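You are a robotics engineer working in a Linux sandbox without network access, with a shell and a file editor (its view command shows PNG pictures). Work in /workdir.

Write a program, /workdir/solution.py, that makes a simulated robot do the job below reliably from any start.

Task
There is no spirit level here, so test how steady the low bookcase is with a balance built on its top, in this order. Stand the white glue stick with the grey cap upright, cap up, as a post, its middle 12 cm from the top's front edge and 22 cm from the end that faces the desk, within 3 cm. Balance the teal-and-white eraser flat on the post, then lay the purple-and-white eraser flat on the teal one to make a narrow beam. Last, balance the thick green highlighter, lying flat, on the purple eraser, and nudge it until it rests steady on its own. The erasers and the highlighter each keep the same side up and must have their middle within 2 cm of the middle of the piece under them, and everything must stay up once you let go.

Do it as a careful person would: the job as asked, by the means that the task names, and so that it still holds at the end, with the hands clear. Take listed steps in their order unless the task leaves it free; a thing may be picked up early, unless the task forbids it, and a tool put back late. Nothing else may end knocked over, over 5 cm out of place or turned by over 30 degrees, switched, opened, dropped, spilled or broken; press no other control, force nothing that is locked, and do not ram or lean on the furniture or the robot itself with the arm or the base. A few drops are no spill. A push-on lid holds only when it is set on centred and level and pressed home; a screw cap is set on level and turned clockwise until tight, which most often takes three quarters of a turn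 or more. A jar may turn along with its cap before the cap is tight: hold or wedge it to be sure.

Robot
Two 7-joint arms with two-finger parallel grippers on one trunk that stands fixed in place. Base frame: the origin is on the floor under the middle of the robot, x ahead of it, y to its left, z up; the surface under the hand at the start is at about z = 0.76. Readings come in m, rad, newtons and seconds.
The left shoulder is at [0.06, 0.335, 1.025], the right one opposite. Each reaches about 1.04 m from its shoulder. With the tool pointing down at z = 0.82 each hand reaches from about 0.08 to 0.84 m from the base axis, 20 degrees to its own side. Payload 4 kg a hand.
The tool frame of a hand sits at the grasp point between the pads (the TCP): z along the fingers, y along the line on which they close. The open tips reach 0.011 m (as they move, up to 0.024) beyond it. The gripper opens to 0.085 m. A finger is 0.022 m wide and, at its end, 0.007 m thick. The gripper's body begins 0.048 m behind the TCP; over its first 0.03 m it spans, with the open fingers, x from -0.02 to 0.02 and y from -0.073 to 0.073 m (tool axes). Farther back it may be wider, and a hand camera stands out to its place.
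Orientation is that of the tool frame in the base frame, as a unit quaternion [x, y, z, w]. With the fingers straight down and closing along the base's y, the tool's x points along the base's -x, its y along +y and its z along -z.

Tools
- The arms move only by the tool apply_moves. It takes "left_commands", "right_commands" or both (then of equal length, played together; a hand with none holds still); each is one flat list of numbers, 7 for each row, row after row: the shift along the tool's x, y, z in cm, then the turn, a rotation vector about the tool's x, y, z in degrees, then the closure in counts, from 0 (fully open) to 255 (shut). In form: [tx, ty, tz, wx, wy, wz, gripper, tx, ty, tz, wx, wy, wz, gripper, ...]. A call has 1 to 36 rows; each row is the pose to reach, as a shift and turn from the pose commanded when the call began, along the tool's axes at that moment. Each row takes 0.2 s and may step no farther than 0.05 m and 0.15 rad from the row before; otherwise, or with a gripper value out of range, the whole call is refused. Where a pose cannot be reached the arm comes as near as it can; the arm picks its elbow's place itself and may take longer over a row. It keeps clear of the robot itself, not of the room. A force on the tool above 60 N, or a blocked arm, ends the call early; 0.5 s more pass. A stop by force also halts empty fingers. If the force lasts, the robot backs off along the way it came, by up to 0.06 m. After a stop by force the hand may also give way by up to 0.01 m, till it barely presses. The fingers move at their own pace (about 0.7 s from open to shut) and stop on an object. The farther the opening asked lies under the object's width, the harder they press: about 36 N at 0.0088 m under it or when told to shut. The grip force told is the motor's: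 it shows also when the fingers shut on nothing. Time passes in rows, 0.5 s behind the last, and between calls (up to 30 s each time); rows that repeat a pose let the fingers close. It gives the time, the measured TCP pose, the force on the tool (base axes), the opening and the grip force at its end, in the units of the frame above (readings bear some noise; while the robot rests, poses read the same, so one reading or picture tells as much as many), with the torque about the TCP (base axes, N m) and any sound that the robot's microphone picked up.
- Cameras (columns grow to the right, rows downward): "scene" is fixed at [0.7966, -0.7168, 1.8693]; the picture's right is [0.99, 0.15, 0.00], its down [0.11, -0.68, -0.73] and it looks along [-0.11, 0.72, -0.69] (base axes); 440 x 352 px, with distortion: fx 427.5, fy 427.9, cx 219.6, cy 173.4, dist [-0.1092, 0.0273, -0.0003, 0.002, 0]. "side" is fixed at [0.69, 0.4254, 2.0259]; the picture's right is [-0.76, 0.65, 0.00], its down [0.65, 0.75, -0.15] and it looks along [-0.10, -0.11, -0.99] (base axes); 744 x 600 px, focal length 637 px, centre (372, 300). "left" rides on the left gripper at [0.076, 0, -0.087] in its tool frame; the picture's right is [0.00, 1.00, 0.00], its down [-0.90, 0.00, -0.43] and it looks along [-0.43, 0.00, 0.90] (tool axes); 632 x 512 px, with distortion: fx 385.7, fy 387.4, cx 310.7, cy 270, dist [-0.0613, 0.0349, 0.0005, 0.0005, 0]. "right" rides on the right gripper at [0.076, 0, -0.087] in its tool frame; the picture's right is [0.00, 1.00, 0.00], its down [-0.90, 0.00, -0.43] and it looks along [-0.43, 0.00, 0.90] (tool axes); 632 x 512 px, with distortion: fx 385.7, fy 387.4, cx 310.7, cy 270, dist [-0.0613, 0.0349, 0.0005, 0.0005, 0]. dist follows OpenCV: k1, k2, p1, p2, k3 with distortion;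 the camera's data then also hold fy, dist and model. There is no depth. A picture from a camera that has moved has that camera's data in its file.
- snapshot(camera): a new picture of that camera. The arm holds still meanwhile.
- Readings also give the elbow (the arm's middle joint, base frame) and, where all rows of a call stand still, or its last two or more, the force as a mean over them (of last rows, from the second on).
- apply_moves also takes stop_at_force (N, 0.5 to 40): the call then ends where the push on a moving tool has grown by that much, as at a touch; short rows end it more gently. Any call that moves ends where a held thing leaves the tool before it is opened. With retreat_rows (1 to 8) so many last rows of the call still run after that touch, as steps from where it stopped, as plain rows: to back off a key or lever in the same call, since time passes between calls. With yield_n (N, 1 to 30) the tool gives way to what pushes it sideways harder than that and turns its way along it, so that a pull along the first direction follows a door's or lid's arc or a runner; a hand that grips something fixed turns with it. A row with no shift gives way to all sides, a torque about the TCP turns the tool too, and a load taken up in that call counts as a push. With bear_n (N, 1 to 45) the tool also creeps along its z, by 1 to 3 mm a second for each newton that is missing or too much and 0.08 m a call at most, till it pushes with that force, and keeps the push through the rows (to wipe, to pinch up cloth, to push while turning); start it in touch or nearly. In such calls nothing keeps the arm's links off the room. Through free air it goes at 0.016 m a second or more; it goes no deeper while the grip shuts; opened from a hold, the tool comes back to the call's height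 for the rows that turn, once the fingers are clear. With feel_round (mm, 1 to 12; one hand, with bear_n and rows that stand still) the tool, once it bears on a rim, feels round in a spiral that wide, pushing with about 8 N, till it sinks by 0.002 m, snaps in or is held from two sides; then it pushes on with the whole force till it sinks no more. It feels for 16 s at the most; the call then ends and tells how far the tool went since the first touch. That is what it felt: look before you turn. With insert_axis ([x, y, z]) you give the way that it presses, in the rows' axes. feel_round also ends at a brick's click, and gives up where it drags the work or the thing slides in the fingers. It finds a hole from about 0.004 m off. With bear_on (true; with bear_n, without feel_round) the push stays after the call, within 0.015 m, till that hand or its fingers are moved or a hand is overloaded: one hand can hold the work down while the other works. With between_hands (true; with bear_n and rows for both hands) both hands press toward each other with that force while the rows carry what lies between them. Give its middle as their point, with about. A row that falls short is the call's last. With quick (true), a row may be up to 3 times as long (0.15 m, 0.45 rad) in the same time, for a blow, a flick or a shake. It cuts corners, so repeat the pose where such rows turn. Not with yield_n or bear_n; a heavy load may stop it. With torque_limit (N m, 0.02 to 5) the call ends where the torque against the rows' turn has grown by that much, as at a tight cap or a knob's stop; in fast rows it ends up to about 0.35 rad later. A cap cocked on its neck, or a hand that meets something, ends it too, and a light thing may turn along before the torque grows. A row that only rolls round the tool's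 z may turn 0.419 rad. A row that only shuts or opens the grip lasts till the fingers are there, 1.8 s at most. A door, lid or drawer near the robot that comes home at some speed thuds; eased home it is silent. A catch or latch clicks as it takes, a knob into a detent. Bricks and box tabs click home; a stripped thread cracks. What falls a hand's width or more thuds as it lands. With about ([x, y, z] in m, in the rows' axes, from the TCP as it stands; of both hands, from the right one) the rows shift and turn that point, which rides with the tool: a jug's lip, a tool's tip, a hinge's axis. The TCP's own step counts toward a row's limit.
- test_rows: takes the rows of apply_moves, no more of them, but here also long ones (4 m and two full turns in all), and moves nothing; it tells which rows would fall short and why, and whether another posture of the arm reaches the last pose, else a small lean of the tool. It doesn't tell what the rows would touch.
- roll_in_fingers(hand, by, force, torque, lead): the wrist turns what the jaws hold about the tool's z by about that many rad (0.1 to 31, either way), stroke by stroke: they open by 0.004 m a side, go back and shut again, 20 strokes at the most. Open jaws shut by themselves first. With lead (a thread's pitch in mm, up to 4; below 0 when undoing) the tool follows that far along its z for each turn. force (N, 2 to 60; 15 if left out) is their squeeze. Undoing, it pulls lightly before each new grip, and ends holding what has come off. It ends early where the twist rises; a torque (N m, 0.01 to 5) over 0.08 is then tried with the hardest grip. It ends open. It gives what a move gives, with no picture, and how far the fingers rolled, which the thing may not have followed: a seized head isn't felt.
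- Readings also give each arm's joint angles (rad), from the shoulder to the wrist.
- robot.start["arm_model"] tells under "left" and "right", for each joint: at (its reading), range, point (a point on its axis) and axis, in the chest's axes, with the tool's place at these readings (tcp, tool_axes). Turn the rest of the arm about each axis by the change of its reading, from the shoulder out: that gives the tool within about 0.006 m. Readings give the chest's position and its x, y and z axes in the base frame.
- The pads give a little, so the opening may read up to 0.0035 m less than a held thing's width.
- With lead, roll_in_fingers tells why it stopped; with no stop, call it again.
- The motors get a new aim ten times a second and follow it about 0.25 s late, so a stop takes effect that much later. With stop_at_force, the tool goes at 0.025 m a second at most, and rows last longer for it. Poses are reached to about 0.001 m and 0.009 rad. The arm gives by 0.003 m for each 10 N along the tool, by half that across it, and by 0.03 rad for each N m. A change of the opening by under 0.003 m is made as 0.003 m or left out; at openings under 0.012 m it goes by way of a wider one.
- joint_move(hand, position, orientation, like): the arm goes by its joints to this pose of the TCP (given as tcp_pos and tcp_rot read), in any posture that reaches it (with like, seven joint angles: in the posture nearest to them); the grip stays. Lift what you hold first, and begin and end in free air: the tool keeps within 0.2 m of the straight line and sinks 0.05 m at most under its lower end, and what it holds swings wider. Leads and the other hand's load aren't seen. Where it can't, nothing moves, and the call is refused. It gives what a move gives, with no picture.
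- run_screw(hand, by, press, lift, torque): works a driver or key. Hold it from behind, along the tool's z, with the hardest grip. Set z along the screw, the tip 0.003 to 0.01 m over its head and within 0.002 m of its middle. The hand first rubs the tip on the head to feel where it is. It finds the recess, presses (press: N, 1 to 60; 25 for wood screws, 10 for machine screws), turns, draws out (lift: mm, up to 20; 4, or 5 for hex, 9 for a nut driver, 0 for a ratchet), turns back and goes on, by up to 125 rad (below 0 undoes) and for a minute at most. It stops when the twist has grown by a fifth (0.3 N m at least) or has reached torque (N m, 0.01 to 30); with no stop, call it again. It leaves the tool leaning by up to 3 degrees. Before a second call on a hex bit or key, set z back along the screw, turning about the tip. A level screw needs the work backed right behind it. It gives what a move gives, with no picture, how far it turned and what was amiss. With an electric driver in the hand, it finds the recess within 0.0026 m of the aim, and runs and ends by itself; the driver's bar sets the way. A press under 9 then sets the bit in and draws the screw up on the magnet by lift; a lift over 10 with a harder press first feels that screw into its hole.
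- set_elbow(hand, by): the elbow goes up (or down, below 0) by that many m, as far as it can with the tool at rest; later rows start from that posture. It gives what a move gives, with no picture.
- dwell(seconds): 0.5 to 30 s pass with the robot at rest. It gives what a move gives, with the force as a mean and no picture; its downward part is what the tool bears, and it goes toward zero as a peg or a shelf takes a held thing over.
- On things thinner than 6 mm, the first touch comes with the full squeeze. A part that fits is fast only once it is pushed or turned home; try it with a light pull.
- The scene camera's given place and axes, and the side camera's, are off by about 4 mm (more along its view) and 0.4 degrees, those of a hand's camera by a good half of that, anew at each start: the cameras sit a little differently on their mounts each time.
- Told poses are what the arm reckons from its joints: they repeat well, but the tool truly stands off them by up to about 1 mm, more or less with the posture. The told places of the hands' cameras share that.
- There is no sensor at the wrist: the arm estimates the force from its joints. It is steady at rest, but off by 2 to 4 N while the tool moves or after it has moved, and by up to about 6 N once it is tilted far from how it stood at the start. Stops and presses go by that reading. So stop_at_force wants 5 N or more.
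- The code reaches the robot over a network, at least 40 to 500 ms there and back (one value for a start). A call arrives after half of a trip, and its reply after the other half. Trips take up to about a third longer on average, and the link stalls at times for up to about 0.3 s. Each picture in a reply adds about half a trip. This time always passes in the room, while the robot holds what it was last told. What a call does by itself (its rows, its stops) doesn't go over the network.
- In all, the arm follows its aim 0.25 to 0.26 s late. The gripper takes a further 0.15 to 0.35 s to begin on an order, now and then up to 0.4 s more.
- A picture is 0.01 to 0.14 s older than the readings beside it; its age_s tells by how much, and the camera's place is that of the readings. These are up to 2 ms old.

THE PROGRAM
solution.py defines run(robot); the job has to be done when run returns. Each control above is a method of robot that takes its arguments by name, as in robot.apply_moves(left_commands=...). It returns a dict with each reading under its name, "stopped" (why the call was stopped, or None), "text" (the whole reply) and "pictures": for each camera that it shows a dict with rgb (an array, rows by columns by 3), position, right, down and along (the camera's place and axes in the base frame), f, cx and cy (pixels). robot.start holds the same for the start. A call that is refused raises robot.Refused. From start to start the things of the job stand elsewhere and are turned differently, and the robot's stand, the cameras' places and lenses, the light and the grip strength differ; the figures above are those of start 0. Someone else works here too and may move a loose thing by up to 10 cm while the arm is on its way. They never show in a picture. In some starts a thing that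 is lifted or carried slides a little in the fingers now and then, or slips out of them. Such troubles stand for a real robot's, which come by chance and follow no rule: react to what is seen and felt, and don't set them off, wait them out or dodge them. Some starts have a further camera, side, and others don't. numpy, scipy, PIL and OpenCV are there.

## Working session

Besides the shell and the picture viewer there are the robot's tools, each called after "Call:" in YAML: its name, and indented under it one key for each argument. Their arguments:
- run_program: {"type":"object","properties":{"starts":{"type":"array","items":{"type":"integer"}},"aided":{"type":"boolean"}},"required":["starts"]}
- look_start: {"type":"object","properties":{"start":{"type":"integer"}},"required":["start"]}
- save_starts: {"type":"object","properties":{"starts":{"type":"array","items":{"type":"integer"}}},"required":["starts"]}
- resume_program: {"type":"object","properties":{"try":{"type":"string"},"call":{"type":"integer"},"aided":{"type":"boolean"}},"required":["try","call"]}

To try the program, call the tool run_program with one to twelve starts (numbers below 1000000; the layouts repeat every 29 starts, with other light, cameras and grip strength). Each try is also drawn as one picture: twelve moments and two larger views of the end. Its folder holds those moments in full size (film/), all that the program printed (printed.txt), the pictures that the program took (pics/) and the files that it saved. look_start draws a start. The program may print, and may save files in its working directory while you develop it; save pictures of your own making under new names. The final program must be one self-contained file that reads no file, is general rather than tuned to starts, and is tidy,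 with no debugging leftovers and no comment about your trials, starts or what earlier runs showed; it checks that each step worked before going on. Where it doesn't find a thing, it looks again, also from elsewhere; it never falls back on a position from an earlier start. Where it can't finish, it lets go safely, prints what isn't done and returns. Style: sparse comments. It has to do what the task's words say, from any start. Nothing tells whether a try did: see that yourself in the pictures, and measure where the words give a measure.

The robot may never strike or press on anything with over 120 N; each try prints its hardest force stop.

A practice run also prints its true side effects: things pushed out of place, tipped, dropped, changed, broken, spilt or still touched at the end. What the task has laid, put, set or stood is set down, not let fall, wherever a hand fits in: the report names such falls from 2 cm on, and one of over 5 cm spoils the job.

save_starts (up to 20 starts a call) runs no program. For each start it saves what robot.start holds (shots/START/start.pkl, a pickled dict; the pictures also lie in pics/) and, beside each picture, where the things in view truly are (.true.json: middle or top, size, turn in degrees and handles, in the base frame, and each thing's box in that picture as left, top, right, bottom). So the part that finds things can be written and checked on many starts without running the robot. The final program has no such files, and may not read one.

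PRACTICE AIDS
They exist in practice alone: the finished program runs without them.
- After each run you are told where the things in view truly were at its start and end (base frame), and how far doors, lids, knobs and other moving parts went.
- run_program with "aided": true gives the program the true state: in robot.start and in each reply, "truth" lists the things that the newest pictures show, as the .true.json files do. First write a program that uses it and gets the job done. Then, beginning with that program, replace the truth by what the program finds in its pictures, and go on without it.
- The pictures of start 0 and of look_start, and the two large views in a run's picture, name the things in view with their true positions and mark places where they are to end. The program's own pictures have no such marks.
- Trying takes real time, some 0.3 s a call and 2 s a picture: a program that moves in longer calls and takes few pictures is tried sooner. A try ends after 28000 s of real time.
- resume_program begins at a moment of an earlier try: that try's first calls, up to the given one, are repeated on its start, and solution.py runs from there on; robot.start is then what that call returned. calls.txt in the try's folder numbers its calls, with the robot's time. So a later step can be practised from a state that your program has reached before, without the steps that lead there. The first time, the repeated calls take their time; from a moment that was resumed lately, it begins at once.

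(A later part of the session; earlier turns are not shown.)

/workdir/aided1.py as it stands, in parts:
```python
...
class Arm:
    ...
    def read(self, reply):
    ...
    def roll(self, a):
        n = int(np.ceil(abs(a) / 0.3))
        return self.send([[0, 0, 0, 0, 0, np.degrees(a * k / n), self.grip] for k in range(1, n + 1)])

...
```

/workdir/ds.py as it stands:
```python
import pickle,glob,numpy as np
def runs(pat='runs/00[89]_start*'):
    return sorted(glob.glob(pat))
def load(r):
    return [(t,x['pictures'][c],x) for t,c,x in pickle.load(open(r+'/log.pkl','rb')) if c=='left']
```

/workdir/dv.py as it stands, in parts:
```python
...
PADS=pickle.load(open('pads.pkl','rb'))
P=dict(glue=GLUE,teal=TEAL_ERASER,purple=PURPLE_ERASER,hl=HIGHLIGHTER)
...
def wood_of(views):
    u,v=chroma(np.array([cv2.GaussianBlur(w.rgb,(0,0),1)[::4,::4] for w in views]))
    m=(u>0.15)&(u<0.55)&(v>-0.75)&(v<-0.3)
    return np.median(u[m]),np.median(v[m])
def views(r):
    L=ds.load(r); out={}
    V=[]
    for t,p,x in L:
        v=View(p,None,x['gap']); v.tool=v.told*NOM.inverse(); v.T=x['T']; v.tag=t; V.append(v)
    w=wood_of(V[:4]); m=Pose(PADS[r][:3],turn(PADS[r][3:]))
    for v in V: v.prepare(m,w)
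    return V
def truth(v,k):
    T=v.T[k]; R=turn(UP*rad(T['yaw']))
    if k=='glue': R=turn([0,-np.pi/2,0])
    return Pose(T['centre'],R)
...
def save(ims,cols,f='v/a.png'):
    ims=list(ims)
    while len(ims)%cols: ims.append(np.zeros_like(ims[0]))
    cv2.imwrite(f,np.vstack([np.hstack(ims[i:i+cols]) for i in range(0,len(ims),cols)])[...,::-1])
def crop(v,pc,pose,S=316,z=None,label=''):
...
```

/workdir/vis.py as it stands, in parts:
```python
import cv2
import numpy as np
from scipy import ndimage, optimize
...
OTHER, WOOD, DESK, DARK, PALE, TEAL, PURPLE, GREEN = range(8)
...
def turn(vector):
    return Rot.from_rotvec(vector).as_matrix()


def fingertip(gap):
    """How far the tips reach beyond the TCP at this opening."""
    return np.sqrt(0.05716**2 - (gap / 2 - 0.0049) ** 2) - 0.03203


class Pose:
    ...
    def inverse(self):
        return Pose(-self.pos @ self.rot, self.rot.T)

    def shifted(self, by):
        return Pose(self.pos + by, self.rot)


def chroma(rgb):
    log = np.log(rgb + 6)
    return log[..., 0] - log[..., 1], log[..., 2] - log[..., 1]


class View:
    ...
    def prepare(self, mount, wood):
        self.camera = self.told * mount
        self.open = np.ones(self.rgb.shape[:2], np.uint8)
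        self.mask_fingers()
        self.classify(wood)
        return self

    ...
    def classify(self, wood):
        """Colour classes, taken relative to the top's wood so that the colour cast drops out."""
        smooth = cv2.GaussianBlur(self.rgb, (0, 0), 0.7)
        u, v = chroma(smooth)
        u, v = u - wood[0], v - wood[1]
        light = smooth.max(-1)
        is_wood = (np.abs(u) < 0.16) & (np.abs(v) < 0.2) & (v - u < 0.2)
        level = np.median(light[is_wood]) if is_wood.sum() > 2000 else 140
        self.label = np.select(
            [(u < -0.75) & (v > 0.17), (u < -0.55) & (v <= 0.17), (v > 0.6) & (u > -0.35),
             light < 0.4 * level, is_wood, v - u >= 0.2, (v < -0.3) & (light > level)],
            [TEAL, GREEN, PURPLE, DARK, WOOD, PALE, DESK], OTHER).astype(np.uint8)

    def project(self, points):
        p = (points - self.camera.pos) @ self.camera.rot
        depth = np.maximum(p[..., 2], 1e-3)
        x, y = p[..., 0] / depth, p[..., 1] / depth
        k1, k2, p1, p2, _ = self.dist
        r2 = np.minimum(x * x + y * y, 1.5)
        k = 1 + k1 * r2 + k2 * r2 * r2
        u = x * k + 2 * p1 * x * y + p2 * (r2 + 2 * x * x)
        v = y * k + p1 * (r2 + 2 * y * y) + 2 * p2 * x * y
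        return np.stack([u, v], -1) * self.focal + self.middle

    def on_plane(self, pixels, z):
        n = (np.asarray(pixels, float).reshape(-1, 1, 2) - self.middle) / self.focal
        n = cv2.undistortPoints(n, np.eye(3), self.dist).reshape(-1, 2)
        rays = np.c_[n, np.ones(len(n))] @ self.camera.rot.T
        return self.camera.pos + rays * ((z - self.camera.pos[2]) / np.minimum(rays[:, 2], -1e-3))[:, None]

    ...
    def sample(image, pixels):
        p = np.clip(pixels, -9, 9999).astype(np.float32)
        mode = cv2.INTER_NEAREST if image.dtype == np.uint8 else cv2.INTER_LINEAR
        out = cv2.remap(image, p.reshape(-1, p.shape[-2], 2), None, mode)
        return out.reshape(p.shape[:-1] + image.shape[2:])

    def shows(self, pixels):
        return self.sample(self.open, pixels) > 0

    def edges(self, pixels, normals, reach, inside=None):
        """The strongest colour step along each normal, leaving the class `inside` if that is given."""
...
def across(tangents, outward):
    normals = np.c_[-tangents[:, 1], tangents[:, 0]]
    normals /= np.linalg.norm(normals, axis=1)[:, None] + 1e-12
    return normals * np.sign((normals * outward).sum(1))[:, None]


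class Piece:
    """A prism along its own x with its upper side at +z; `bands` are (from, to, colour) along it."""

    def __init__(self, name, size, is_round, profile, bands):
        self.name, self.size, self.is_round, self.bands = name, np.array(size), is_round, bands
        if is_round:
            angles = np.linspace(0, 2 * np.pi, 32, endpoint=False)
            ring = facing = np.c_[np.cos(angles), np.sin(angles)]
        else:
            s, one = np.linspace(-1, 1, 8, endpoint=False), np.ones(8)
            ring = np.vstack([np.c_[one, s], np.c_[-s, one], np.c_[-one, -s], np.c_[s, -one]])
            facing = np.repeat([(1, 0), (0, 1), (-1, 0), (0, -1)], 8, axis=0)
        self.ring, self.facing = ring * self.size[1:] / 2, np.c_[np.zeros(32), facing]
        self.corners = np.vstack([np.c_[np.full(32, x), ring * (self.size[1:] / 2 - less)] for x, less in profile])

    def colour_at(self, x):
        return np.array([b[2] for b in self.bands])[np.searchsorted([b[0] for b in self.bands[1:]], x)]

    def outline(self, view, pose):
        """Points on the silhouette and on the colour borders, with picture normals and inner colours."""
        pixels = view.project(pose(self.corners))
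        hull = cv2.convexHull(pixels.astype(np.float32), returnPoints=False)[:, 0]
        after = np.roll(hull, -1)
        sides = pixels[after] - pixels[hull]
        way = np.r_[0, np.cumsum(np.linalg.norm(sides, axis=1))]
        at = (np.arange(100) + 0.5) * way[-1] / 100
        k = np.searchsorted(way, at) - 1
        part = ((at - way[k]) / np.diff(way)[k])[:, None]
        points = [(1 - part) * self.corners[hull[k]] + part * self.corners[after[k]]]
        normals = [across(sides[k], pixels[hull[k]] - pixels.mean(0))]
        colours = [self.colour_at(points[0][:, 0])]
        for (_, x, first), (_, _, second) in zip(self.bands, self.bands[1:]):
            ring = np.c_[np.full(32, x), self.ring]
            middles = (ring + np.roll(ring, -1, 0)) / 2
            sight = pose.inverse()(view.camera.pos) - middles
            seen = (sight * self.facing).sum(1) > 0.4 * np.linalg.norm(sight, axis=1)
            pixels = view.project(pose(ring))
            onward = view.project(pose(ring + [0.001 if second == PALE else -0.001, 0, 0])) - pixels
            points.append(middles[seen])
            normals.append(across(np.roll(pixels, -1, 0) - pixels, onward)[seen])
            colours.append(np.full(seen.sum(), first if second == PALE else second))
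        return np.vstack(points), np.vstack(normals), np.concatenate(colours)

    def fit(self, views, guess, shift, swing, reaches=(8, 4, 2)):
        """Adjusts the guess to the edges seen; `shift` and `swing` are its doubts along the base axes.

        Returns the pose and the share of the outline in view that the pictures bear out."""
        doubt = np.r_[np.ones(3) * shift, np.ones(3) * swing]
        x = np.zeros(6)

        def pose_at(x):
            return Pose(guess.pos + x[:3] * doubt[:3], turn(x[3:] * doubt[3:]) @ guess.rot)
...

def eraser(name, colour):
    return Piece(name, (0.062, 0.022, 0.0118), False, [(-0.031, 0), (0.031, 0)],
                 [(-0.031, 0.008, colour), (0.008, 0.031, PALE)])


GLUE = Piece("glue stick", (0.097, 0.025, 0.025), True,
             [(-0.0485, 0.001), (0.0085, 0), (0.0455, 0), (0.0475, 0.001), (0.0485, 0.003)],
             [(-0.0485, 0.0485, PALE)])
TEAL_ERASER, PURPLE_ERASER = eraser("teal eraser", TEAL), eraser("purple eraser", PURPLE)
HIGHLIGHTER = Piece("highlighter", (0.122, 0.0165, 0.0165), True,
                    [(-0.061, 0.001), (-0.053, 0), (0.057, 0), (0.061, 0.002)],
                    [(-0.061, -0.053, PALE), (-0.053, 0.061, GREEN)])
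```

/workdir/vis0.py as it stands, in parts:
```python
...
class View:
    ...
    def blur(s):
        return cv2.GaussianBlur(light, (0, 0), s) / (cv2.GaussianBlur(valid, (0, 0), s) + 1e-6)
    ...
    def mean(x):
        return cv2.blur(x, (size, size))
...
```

View /workdir/v/a.png

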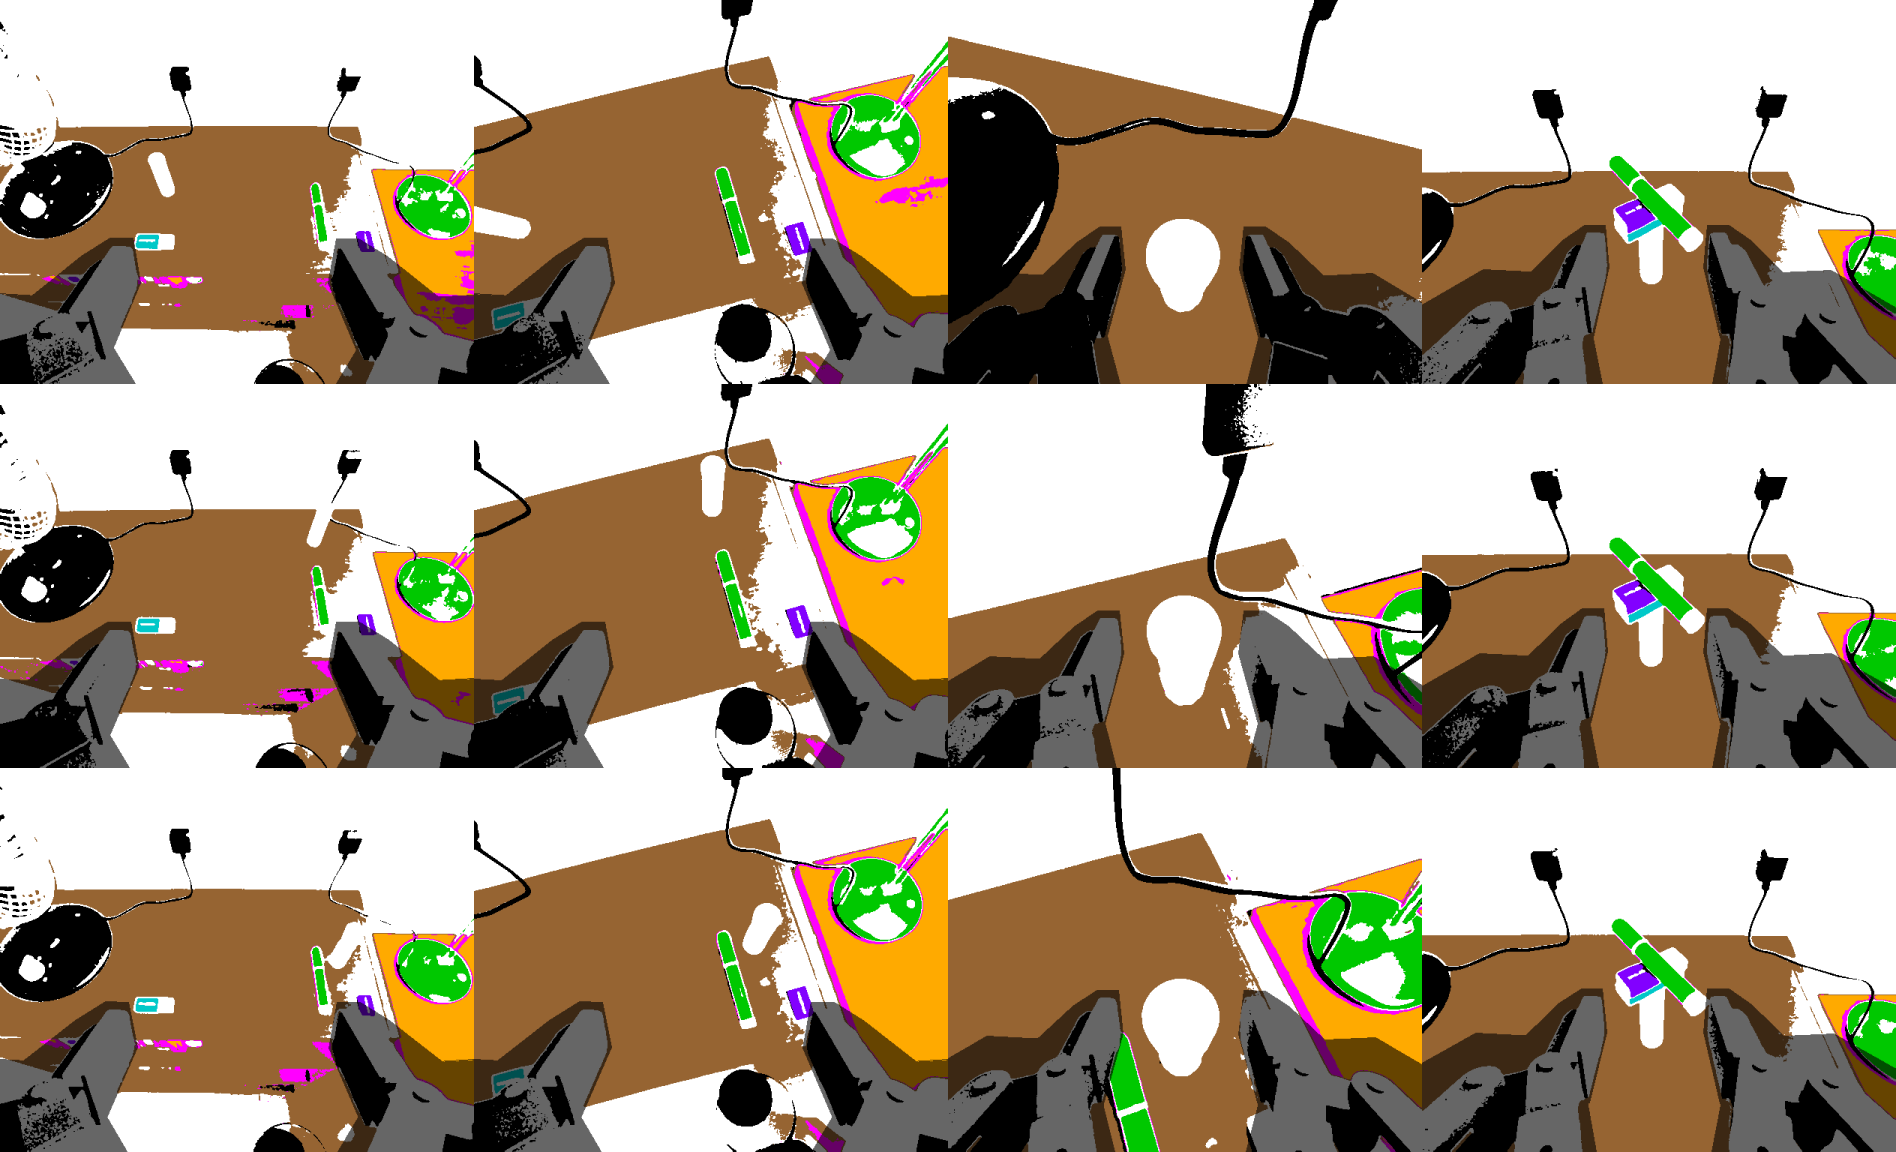

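```bash
cd /workdir && cat > t5.py <<'EOF'
from dv import *
ims=[]
for r in ['runs/009_start5','runs/009_start13','runs/008_start0']:
    V=views(r); w=wood_of(V[:4])
    for t in ('A','D','pre purple','at glue'):
        v=[v for v in V if v.tag==t][-1]
        a,b=chroma(cv2.GaussianBlur(v.rgb,(0,0),0.7)); s=(b-w[1])-(a-w[0])
        k=np.clip((s/0.1).astype(int),0,8)
        pal=np.array([(60,40,20),(120,80,40),(255,0,0),(255,160,0),(255,255,0),(0,255,0),(0,255,255),(0,0,255),(255,0,255)],np.uint8)
        ims.append(cv2.resize(pal[k],(474,384),interpolation=cv2.INTER_AREA))
save(ims,4)
EOF
python t5.py
```

```text
(no output)
```

View /workdir/v/a.png

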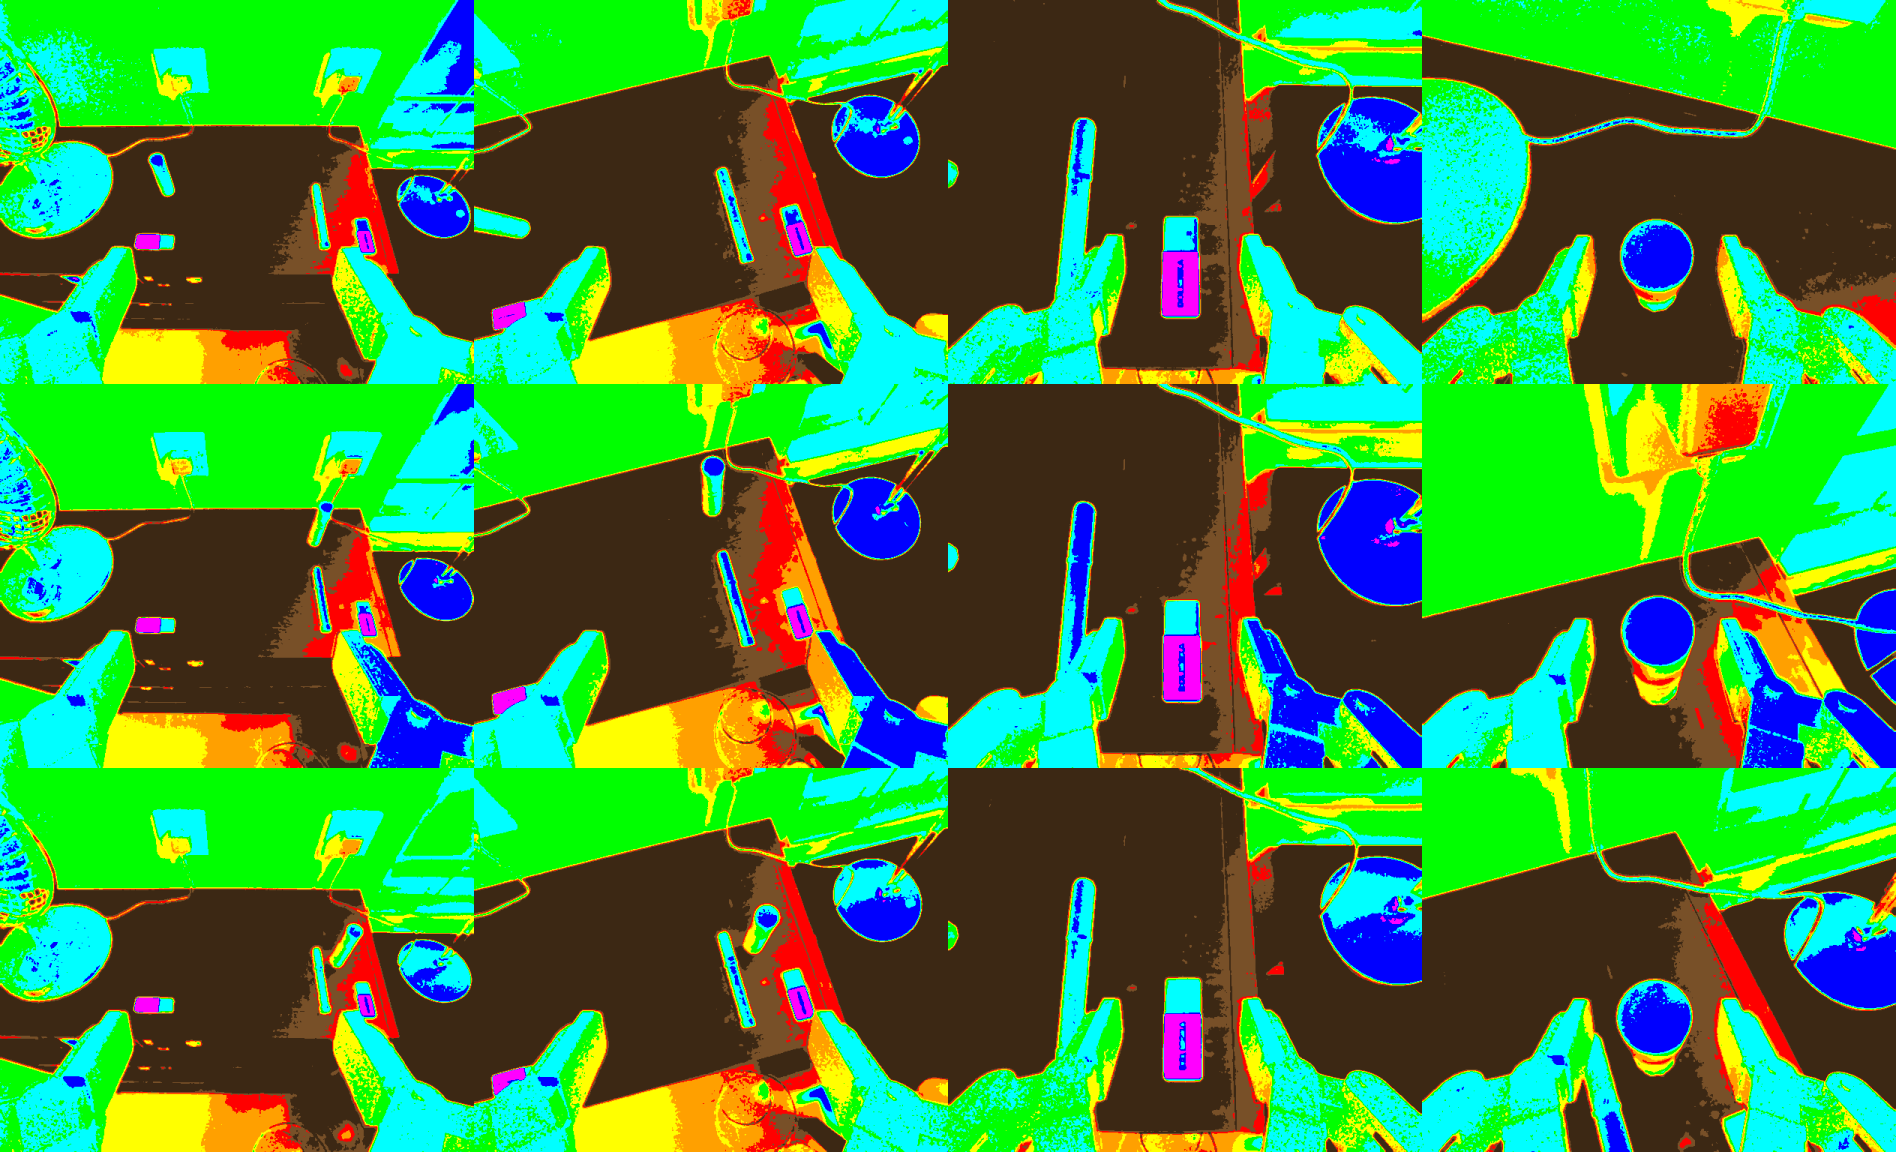

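```bash
cd /workdir && python - <<'EOF'
s=open('vis.py').read()
a=s.index('        light = smooth.max(-1)'); b=s.index('    def project(')
s=s[:a]+'''        light, paleness = smooth.max(-1), v - u
        brown = ((paleness > -0.25) & (paleness < 0.39)).astype(np.float32)
        sheen = cv2.blur(paleness * brown, (71, 71)) / (cv2.blur(brown, (71, 71)) + 1e-3)
        level = np.median(light[brown > 0]) if brown.sum() > 2000 else 140
        self.label = np.select(
            [(u < -0.75) & (v > 0.17), (u < -0.55) & (v <= 0.17), (v > 0.6) & (u > -0.35), light < 0.4 * level,
             paleness > np.clip(sheen + 0.2, 0.24, 0.39), (v < -0.3) & (light > level), brown > 0],
            [TEAL, GREEN, PURPLE, DARK, PALE, DESK, WOOD], OTHER).astype(np.uint8)

'''+s[b:]
open('vis.py','w').write(s)
EOF
cat > t6.py <<'EOF'
from dv import *
import time
r=sys.argv[1]; V=views(r); ims=[]
rng=np.random.default_rng(0)
for k in ('glue','teal','purple','hl'):
    for t in ('A','pre '+k,'at '+k,'carried '+k,'clear '+k,'side'):
        v=[v for v in V if v.tag==t][-1]; g=truth(v,k)
        t0=time.time()
        p,s=P[k].fit([v],g.shifted(rng.normal(0,0.001,3)*[1,1,0]),[0.005,0.005,0.002],[0.02,0.02,0.1])
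        print(k,t,(p.pos-g.pos)*1000,np.degrees(Rot.from_matrix(p.rot@g.rot.T).as_rotvec()),round(s,2),round(time.time()-t0,2))
        ims.append(crop(v,P[k],p))
save(ims,6)
EOF
python t6.py runs/009_start5
```

```text
glue A [-1.45  0.39  0.08] [0.02 0.15 0.32] 0.98 0.01
glue pre glue [-1.46  0.19  0.93] [-0.16  0.51 -0.6 ] 1.0 0.01
glue at glue [-1.21  0.04  0.46] [-0.15  0.55  0.6 ] 0.98 0.01
glue carried glue [-1.79  0.33  0.28] [ 0.14  0.6  -0.86] 0.87 0.01
glue clear glue [-1.15  0.4   0.63] [ 0.06  0.6  -0.33] 0.99 0.01
glue side [-2.01  0.2  -0.21] [ 0.   -0.32 -0.24] 0.68 0.01
teal A [-1.01  0.94 -0.43] [ 0.04 -0.03 -3.33] 0.72 0.01
teal pre teal [-0.82  0.08 -1.43] [ 0.25 -0.03  0.17] 0.83 0.01
teal at teal [-0.99 -0.31 -2.49] [ 0.19 -0.05  0.33] 0.62 0.01
teal carried teal [-1.05 -0.21  0.57] [ 0.31  0.2  -0.06] 0.96 0.01
teal clear teal [-0.35  0.34 -2.06] [ 0.17  0.1  -0.13] 0.82 0.01
teal side [ 0.34 -0.09 -0.43] [0.08 0.07 2.99] 0.23 0.01
purple A [-1.64  0.87 -0.24] [0.02 0.1  1.07] 0.76 0.01
purple pre purple [ 0.04  0.35 -1.86] [0.   0.23 0.24] 0.85 0.01
purple at purple [ 0.23  0.22 -3.23] [-0.    0.27  0.25] 0.81 0.01
purple carried purple [-0.05 -0.3  -4.62] [ 0.07  0.05 -0.09] 0.92 0.01
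purple clear purple [-1.25 -0.07 -1.48] [0.18 0.1  0.27] 0.81 0.01
purple side [-1.21  0.63 -0.52] [-0.03  0.14 -1.53] 0.46 0.01
hl A [-1.26  0.92  0.05] [-0.01 -0.08 -0.07] 0.84 0.01
hl pre hl [-0.44  0.41 -0.  ] [ 0.   -0.1  -0.01] 0.9 0.01
hl at hl [ 0.02  0.11 -1.17] [-0.01 -0.24 -0.19] 0.76 0.01
hl carried hl [-0.89  0.42 -0.37] [ 0.09 -0.13 -0.18] 0.86 0.01
hl clear hl [-0.06  0.43 -0.22] [ 0.   -0.    0.07] 0.95 0.01
hl side [-1.44  0.37  0.04] [-0.03  0.1   0.12] 0.93 0.01
```

View /workdir/v/a.png

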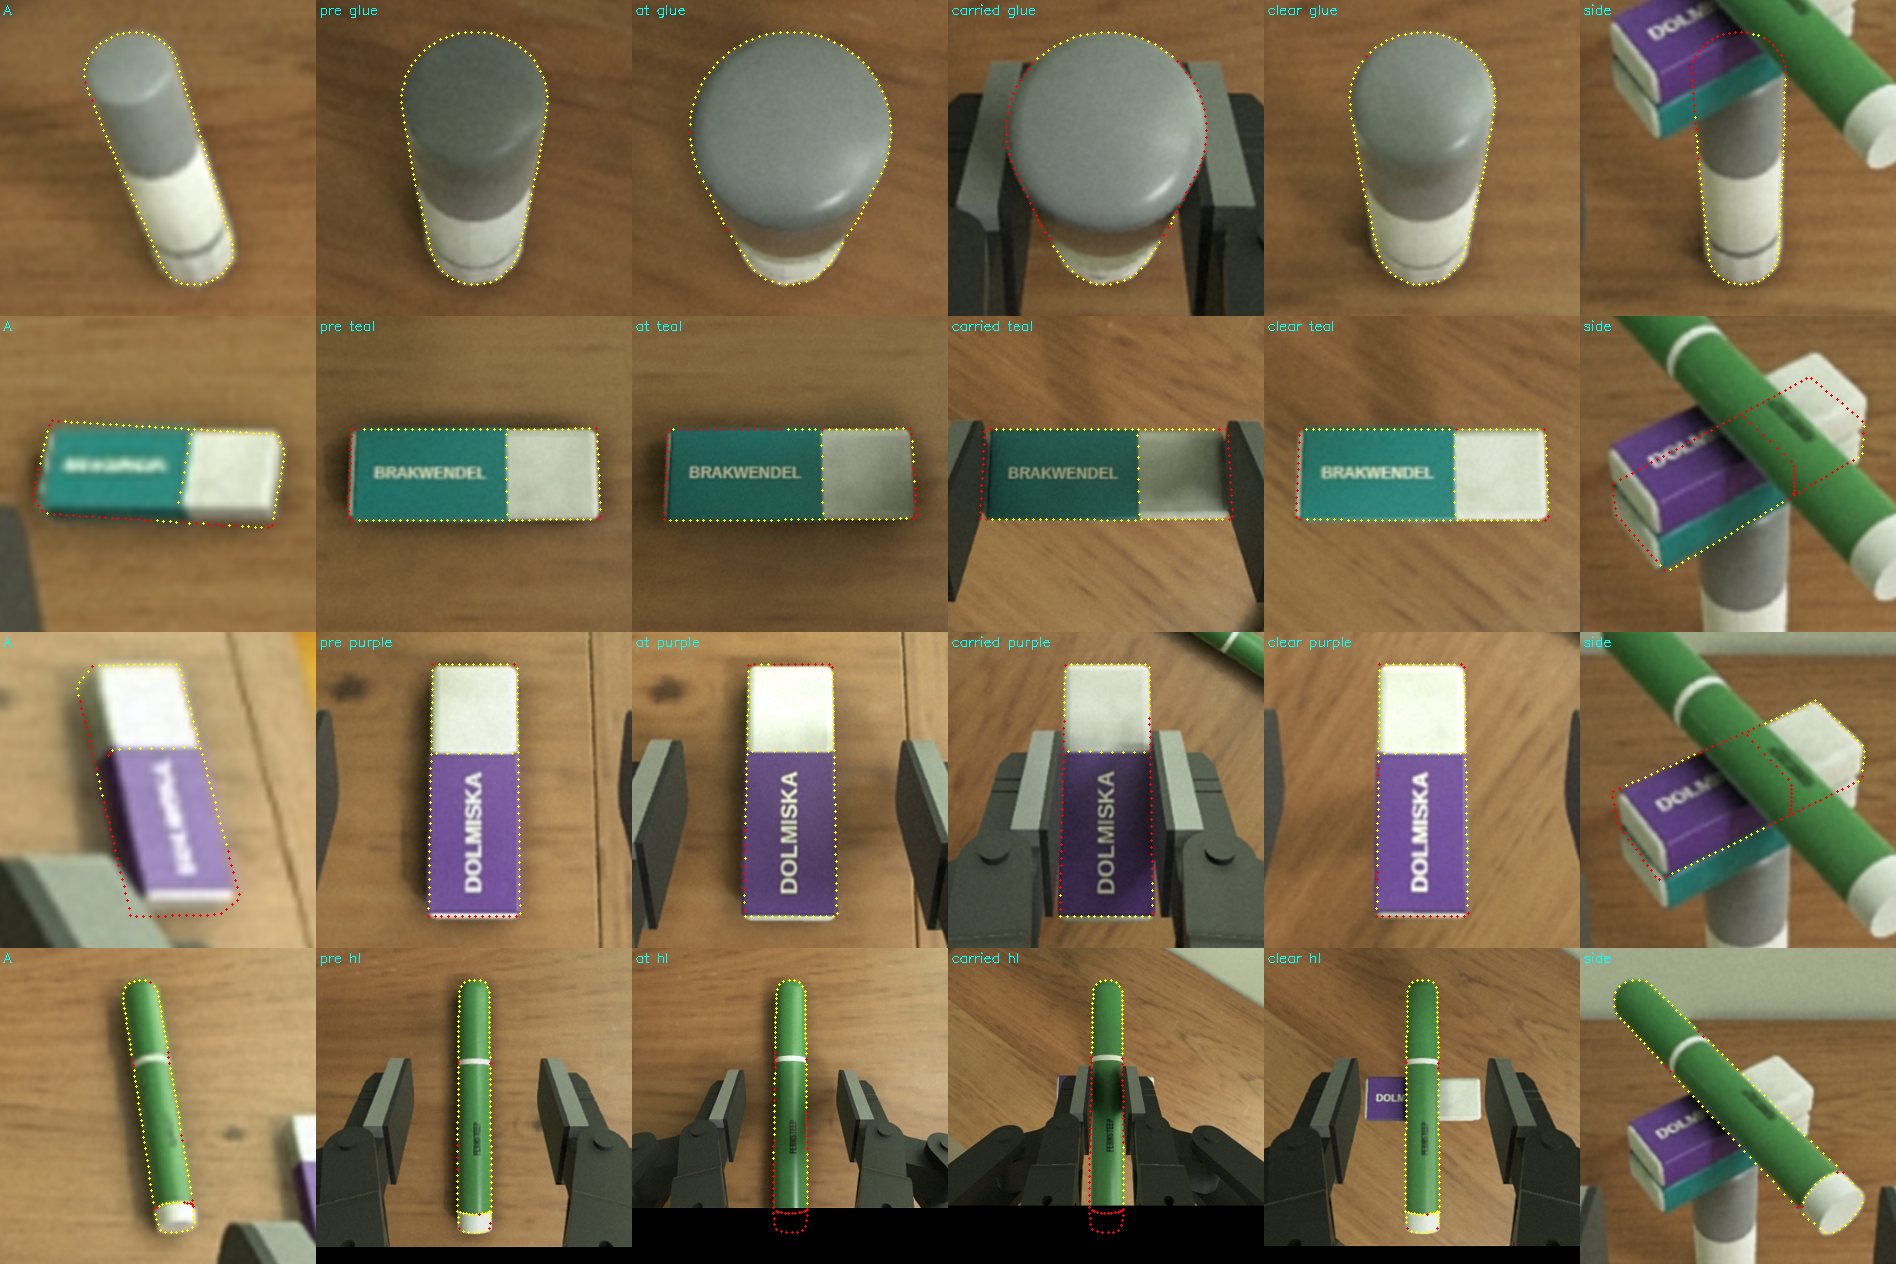

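```bash
cd /workdir && python - <<'EOF'
s=open('vis.py').read()
a=s.index('class Piece:'); b=s.index('    def fit(')
s=s[:a]+'''class Piece:
    """A bar along its own x with its upper side at +z, made of coloured bands.

    Each band is a colour and a profile of (x, how much thinner than `size` on every side)."""

    def __init__(self, name, size, is_round, bands):
        self.name, self.size, self.is_round = name, np.array(size), is_round
        angles = np.linspace(0, 2 * np.pi, 32, endpoint=False)
        ring = np.c_[np.cos(angles), np.sin(angles)] if is_round else np.array([(1, 1), (-1, 1), (-1, -1), (1, -1)])
        self.bands = [(colour, np.vstack([np.c_[np.full(len(ring), x), ring * (self.size[1:] / 2 - less)]
                                          for x, less in profile])) for colour, profile in bands]
        self.corners = np.vstack([corners for _, corners in self.bands])

    def outline(self, view, pose):
        """Points on the visible borders of the bands, with their picture normals and inner colours."""
        eye = pose.inverse()(view.camera.pos)[0]
        spacing = max(1.5, 0.002 * view.focal[0] / np.linalg.norm(view.camera.pos - pose.pos))
        points, normals, colours = [], [], []
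        for n, (colour, corners) in enumerate(self.bands):
            pixels = view.project(pose(corners))
            hull = cv2.convexHull(pixels.astype(np.float32), returnPoints=False)[:, 0]
            after = np.roll(hull, -1)
            sides = pixels[after] - pixels[hull]
            way = np.r_[0, np.cumsum(np.linalg.norm(sides, axis=1))]
            at = np.linspace(0, way[-1], int(np.clip(way[-1] / spacing, 6, 200)) + 2)[1:-1]
            k = np.clip(np.searchsorted(way, at) - 1, 0, len(hull) - 1)
            part = ((at - way[k]) / (np.diff(way)[k] + 1e-9))[:, None]
            p = (1 - part) * corners[hull[k]] + part * corners[after[k]]
            first, last = corners[0, 0], corners[-1, 0]
            hidden = (n > 0 and eye < first) & (p[:, 0] < first + 1e-6)
            hidden |= (n < len(self.bands) - 1 and eye > last) & (p[:, 0] > last - 1e-6)
            points.append(p[~hidden])
            normals.append(across(sides[k], pixels[hull[k]] - pixels.mean(0))[~hidden])
            colours.append(np.full(len(points[-1]), colour))
        return np.vstack(points), np.vstack(normals), np.concatenate(colours)

'''+s[b:]
a=s.index('def eraser(')
s=s[:a]+'''def eraser(name, colour):
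    return Piece(name, (0.062, 0.022, 0.0118), False,
                 [(PALE, [(-0.031, 0.001), (-0.030, 0.0004)]), (colour, [(-0.030, 0), (0.008, 0)]),
                  (PALE, [(0.008, 0.0004), (0.030, 0.0004), (0.031, 0.001)])])


GLUE = Piece("glue stick", (0.097, 0.025, 0.025), True,
             [(PALE, [(-0.0485, 0.001), (0.0085, 0), (0.0455, 0), (0.0475, 0.001), (0.0485, 0.003)])])
TEAL_ERASER, PURPLE_ERASER = eraser("teal eraser", TEAL), eraser("purple eraser", PURPLE)
HIGHLIGHTER = Piece("highlighter", (0.122, 0.0165, 0.0165), True,
                    [(PALE, [(-0.061, 0.001), (-0.053, 0)]), (GREEN, [(-0.053, 0), (0.020, 0)]),
                     (PALE, [(0.020, 0), (0.022, 0)]), (GREEN, [(0.022, 0), (0.057, 0), (0.061, 0.002)])])
'''
open('vis.py','w').write(s)
EOF
cat > t7.py <<'EOF'
from dv import *
import copy
k=sys.argv[1]
def mk(q):
    q=np.array(q)/1000
    if k in('teal','purple'):
        w,h,x0,x1,ins,e0,e1=q; col=TEAL if k=='teal' else PURPLE
        return Piece(k,(0.062,w,h),False,[(PALE,[(-e0,ins+0.0006),(x0,ins)]),(col,[(x0,0),(x1,0)]),(PALE,[(x1,ins),(e1-0.001,ins),(e1,ins+0.0006)])])
    if k=='glue':
        d,b,c,x=q
        return Piece(k,(0.097,d,d),True,[(PALE,[(-0.0485,b),(0.0085,0),(x-0.003,0),(x-0.001,c*0.3),(x,c)])])
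    d,t,x0,x1,x2,c1,c2,c3,e=q
    return Piece(k,(0.122,d,d),True,[(PALE,[(-e,t),(x0,t)]),(GREEN,[(x0,0),(x1,0)]),(PALE,[(x1,0),(x2,0)]),(GREEN,[(x2,c1),(0.057,c2),(0.061,c3)])])
q0=np.array(dict(teal=[22,11.8,-30,8,0.4,31,31],purple=[22,11.8,-30,8,0.4,31,31],glue=[25,1,3,48.5],hl=[16.5,0.2,-53,20,22,0,0.3,2,61])[k],float); q=q0.copy()
G=[]
for r in ds.runs():
    V=views(r); at=[v for v in V if v.tag=='at '+k][0]; g=truth(at,k)
    S=[v for v in V if (v.tag in('A','B','C','D') or v.tag in ('above '+k,'pre '+k,'at '+k)) and np.allclose(v.T[k]['centre'],g.pos,atol=0.0006)]
    for v in S: v.picture=None
    G.append([r,S,g,g]); del V
for it in range(4):
    pc=mk(q); A=np.diag(np.ones(len(q))/1.0**2); B=(q-q0)/1.0**2; E=[]
    for D in G:
        p,s=pc.fit(D[1],D[3].shifted(0),0.004,[0.002,0.002,0.1] if k!='glue' else 0.002,(4,2)); D[3]=p
        M,e=pc.last; J=[]
        # numeric slopes of the residuals by shape, through the nearest model outline point
        def res(pc2,pose):
            out=[]
            for v,pts,n,ed in M:
                pp,nn,cc=pc2.outline(v,pose); px=v.project(pose(pp))
                d=np.linalg.norm(ed[:,None]-px[None],axis=2)+20*(1-n@nn.T); j=d.argmin(1)
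                out.append(((px[j]-ed)*nn[j]).sum(1))
            return np.concatenate(out)
        r0=res(pc,p)
        for i in range(len(q)): J.append((res(mk(q+0.05*np.eye(len(q))[i]),p)-r0)/0.05)
        for i in range(3): J.append((res(pc,p.shifted(0.00005*np.eye(3)[i]))-r0)/0.05)
        J=np.array(J).T; w=0.1/(1+(r0/0.6)**2)*(np.abs(J).max(1)<9)
        H=J.T*w@J; gq=J.T*w@r0; n=len(q); Hi=np.linalg.inv(H[n:,n:]+np.eye(3)/16)
        A+=H[:n,:n]-H[:n,n:]@Hi@H[n:,:n]; B+=gq[:n]-H[:n,n:]@Hi@gq[n:]
        E.append(np.r_[(p.pos-D[2].pos)*1000,s,np.median(np.abs(e))])
    q=q-np.linalg.solve(A,B); print(q,'mean',np.mean(E,0),'sd',np.std(E,0))
EOF
for k in teal purple glue hl; do echo $k; python t7.py $k; done
```

```text
teal
[ 22.29  11.06 -29.82   8.     0.38  31.07  30.81] mean [-0.21 -0.53  0.06  0.74  0.49] sd [0.5  0.45 0.74 0.12 0.1 ]
[ 22.4   10.91 -29.82   7.95   0.36  31.13  30.65] mean [-0.18 -0.49  0.04  0.76  0.38] sd [0.48 0.43 0.65 0.14 0.09]
[ 22.45  10.87 -29.8    7.96   0.36  31.15  30.6 ] mean [-0.19 -0.56 -0.02  0.76  0.35] sd [0.49 0.43 0.71 0.12 0.1 ]
[ 22.47  10.83 -29.74   8.02   0.36  31.09  30.64] mean [-0.16 -0.56  0.    0.76  0.34] sd [0.48 0.43 0.67 0.14 0.11]
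purple
[ 22.14  11.64 -29.78   8.14   0.33  30.99  30.81] mean [-0.09 -0.43 -0.14  0.8   0.43] sd [0.36 0.54 0.7  0.03 0.09]
[ 22.2   11.54 -29.69   8.21   0.3   30.97  30.74] mean [-0.16 -0.41 -0.18  0.81  0.36] sd [0.35 0.54 0.65 0.03 0.08]
[ 22.23  11.51 -29.69   8.2    0.29  30.99  30.68] mean [-0.2  -0.41 -0.14  0.81  0.34] sd [0.35 0.54 0.62 0.03 0.08]
[ 22.24  11.49 -29.72   8.16   0.29  31.03  30.62] mean [-0.18 -0.41 -0.12  0.81  0.34] sd [0.35 0.54 0.62 0.03 0.08]
glue
[25.08  0.55  3.17 48.15] mean [-0.64 -0.43  1.1   0.8   0.51] sd [0.67 0.61 0.41 0.14 0.12]
[25.11  0.34  3.02 47.84] mean [-0.41 -0.45  1.13  0.83  0.41] sd [0.65 0.6  0.42 0.14 0.12]
[25.11  0.24  2.97 47.72] mean [-0.29 -0.45  1.21  0.83  0.38] sd [0.65 0.59 0.46 0.14 0.12]
[25.12  0.19  2.91 47.58] mean [-0.24 -0.46  1.26  0.83  0.37] sd [0.66 0.59 0.48 0.14 0.12]
hl
[ 16.32   0.03 -53.    19.68  22.41  -0.25  -0.08   1.68  61.21] mean [-0.12 -0.4   0.13  0.76  0.4 ] sd [0.5  0.63 0.8  0.02 0.06]
[ 16.23  -0.06 -53.02  19.47  22.5   -0.39  -0.22   1.59  61.28] mean [-0.08 -0.41  0.02  0.78  0.34] sd [0.5  0.63 0.74 0.02 0.05]
[ 16.19  -0.09 -53.05  19.36  22.69  -0.48  -0.29   1.56  61.32] mean [-0.04 -0.41 -0.04  0.79  0.33] sd [0.5  0.63 0.72 0.02 0.06]
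[ 16.17  -0.11 -53.02  19.34  22.72  -0.53  -0.32   1.51  61.3 ] mean [-0.02 -0.41 -0.07  0.79  0.32] sd [0.5  0.64 0.71 0.02 0.06]
```

```bash
cd /workdir && python - <<'EOF'
s=open('vis.py').read()
a=s.index('def eraser(')
s=s[:a]+'''def eraser(name, colour):
    return Piece(name, (0.062, 0.0223, 0.0116), False,
                 [(PALE, [(-0.031, 0.0009), (-0.0298, 0.0003)]), (colour, [(-0.0298, 0), (0.0081, 0)]),
                  (PALE, [(0.0081, 0.0003), (0.0298, 0.0003), (0.0308, 0.0009)])])


GLUE = Piece("glue stick", (0.097, 0.025, 0.025), True,
             [(PALE, [(-0.0485, 0.002), (-0.047, 0.0003), (0.0085, 0), (0.0455, 0), (0.0475, 0.001), (0.0485, 0.003)])])
TEAL_ERASER, PURPLE_ERASER = eraser("teal eraser", TEAL), eraser("purple eraser", PURPLE)
HIGHLIGHTER = Piece("highlighter", (0.122, 0.0168, 0.0168), True,
                    [(PALE, [(-0.061, 0.0003), (-0.053, 0.0003)]), (GREEN, [(-0.053, 0.0003), (0.0195, 0.0003)]),
                     (PALE, [(0.0195, 0), (0.0226, 0)]), (GREEN, [(0.0226, 0), (0.057, 0), (0.0612, 0.0018)])])


def wood_colour(views):
    u, v = chroma(np.array([cv2.blur(view.rgb, (3, 3))[::4, ::4] for view in views]))
    brown = (u > 0.15) & (u < 0.55) & (v > -0.75) & (v < -0.3)
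    return (np.median(u[brown]), np.median(v[brown])) if brown.mean() > 0.02 else None


def pad_borders(gap):
    """Points on the borders of the light upper faces of both pads, with their outward directions."""
    inner, outer = gap / 2 + 0.00129, gap / 2 + 0.00636
    back, front = fingertip(gap) - 0.0378, fingertip(gap) - 0.00384
    rows = []
    for s in (1, -1):
        for z in np.linspace(back, front, 14)[1:-1]:
            rows += [(0.011, s * inner, z, 0, -s, 0), (0.011, s * outer, z, 0, s, 0)]
        for y in np.linspace(inner, outer, 9)[2:-2]:
            rows += [(0.011, s * y, back, 0, 0, -1), (0.011, s * y, front, 0, 0, 1)]
    return np.hsplit(np.array(rows), 2)


def camera_mount(views):
    """How the camera truly sits against its told pose, from where the finger pads show."""
    view = copy.copy(views[0])
    view.rgb, view.camera = np.median([v.rgb for v in views], axis=0), view.told
    points, outward = pad_borders(view.gap)
    sharp = outward[:, 2] <= 0
    points, outward = view.tool(points), outward @ view.tool.rot.T
    light = np.log(view.rgb.sum(-1) + 20)
    shifts = np.stack(np.meshgrid(*[np.arange(-0.009, 0.0091, 0.0006)] * 3), -1).reshape(-1, 1, 3)
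    inner, outer = (view.sample(light, view.project((points + s * outward)[sharp] - shifts)) for s in (-0.0007, 0.0007))
    contrast = np.clip(inner - outer, -0.4, 0.4).mean(1)
    x = np.r_[shifts[contrast.argmax(), 0] @ view.told.rot, 0, 0, 0]

    def seen_at(x, points):
        view.camera = view.told * Pose(x[:3], turn(x[3:]))
        return view.project(points)

    for reach in (3, 2, 2):
        pixels = seen_at(x, points)
        normals = across(seen_at(x, points + 1e-4 * np.cross(outward, view.tool.rot[:, 0])) - pixels,
                         seen_at(x, points + 1e-4 * outward) - pixels)
        offsets, found = view.edges(pixels, normals, reach)
        x = optimize.least_squares(
            lambda x: np.r_[(((seen_at(x, points) - pixels) * normals).sum(1) - offsets)[found] / 0.25,
                            x[:3] / 0.0025, x[3:] / 0.004], x, loss="soft_l1", x_scale=0.002).x
    return Pose(x[:3], turn(x[3:])), contrast.max(), found.mean()


def lattice(origin, first, second, counts):
    i, j = np.meshgrid(np.arange(counts[0]), np.arange(counts[1]), indexing="ij")
    return origin + i[..., None] * first + j[..., None] * second


def grain_match(views, points):
    """How well the wood grain of the views agrees when they are laid onto these points."""
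    maps = []
    for view in views:
        pixels = view.project(points)
        valid = view.shows(pixels) & (view.sample(view.label, pixels) == WOOD)
        valid = cv2.erode(valid.astype(np.float32), np.ones((3, 3)))
        light = np.log(view.sample(view.rgb, pixels).sum(-1) + 20) * valid
        fine, coarse = (cv2.GaussianBlur(light, (0, 0), s) / (cv2.GaussianBlur(valid, (0, 0), s) + 1e-6) for s in (0.7, 3))
        grain = (fine - coarse) * valid
        maps.append(grain / np.sqrt(cv2.blur(grain * grain, (11, 11)) + 2e-5))
    return sum(a * b for a, b in itertools.combinations(maps, 2))


def top_height(views):
    """Sweeps a level plane through the views; the grain agrees where it meets the top."""
    spots = [v.on_plane(np.argwhere(v.label * v.open == WOOD)[::50, ::-1], v.camera.pos[2] - 0.4) for v in views]
    low, high = np.percentile(np.vstack(spots)[:, :2], (3, 97), axis=0)
    heights = np.arange(0.6, min(v.tool.pos[2] for v in views) - 0.08, 0.004)
    for cell in (0.003, 0.0012):
        counts = np.clip((high - low) / cell, 20, 700).astype(int)
        scores = [grain_match(views, lattice(np.r_[low, z], [cell, 0, 0], [0, cell, 0], counts)).sum() for z in heights]
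        z = heights[np.argmax(scores)]
        top_height.log = heights, scores
        heights = z + np.arange(-0.004, 0.0041, 0.0005)
    return z
'''
s=s.replace('import cv2\n','import copy\nimport itertools\n\nimport cv2\n')
open('vis.py','w').write(s)
EOF
cat > t8.py <<'EOF'
from dv import *
import time
for r in ds.runs():
    V=views(r)[:4]; t0=time.time()
    m,c,f=camera_mount(V); t1=time.time()
    for v in V: v.prepare(m,wood_colour(V))
    z=top_height(V)
    print(r[5:],(m.pos-PADS[r][:3])*1000,np.degrees(Rot.from_matrix(m.rot).as_rotvec()-PADS[r][3:]),round(c,2),round(f,2),'z',round(z,4),round(t1-t0,2),round(time.time()-t1,2))
EOF
python t8.py
```

```text
008_start0 [-0.03 -0.04 -0.11] [-0.02  0.02 -0.  ] 0.38 1.0 z 0.9005 0.36 2.09
008_start2 [-0.12  0.17  0.1 ] [ 0.1   0.05 -0.03] 0.37 1.0 z 0.9035 0.26 2.26
008_start3 [ 0.05 -0.03  0.16] [-0.02 -0.02  0.02] 0.38 1.0 z 0.899 0.24 2.11
009_start1 [-0.13  0.19  0.23] [ 0.12  0.05 -0.02] 0.38 1.0 z 0.9035 0.22 2.07
009_start10 [ 0.03 -0.05  0.14] [-0.04 -0.01  0.02] 0.38 1.0 z 0.9005 0.22 2.0
009_start11 [ 0.06 -0.09 -0.11] [-0.05 -0.02  0.01] 0.39 1.0 z 0.8995 0.23 1.92
009_start13 [ 0.02 -0.01  0.  ] [-0.01 -0.01 -0.  ] 0.38 1.0 z 0.9 0.26 1.91
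009_start18 [ 0.23 -0.01  0.15] [-0.02 -0.09  0.05] 0.38 1.0 z 0.9 0.21 1.86
009_start19 [-0.05  0.05 -0.  ] [ 0.03  0.02 -0.01] 0.38 1.0 z 0.9 0.26 1.97
009_start25 [ 0.13 -0.07 -0.  ] [-0.04 -0.05  0.02] 0.38 1.0 z 0.9005 0.22 1.95
009_start5 [ 0.09 -0.03  0.16] [-0.02 -0.03  0.02] 0.39 1.0 z 0.8995 0.2 1.9
009_start6 [-0.06  0.13  0.12] [ 0.07  0.02 -0.02] 0.39 1.0 z 0.8995 0.21 1.81
009_start7 [ 0.03  0.02 -0.02] [ 0.01 -0.01  0.01] 0.38 1.0 z 0.9 0.23 1.69
009_start8 [-0.09 -0.03 -0.12] [-0.01  0.03 -0.03] 0.38 1.0 z 0.9005 0.2 1.78
009_start9 [-0.15 -0.12 -0.11] [-0.06  0.07 -0.02] 0.39 1.0 z 0.8995 0.21 1.78
```

```bash
cd /workdir && cat > t9.py <<'EOF'
from dv import *
ims=[]
for r in ['runs/009_start1','runs/009_start13','runs/008_start2']:
    V=views(r)[:4]; z=top_height(V)
    pts=lattice(np.r_[1.1,0.85,z],[-0.0016,0,0],[0,-0.0016,0],(340,640))
    g=cv2.blur(grain_match(V,pts),(9,9))
    seen=np.array([v.shows(v.project(pts)) for v in V]); lb=np.array([v.sample(v.label,v.project(pts)) for v in V])
    n=(seen&(lb==WOOD)).sum(0); pairs=np.maximum(1,n*(n-1)/2)
    a=np.clip(g/pairs*300,0,255).astype(np.uint8)
    ims.append(np.dstack([a,a,a]))
    allw=((lb==WOOD)|~seen).all(0)&(seen.sum(0)>=2); dark=((lb==DARK)|~seen).all(0)&(seen.sum(0)>=1); desk=((lb==DESK)&seen).any(0)
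    ims.append((np.dstack([allw*150+desk*100,allw*100,dark*255])).astype(np.uint8))
save(ims,2)
EOF
python t9.py
```

```text
(no output)
```

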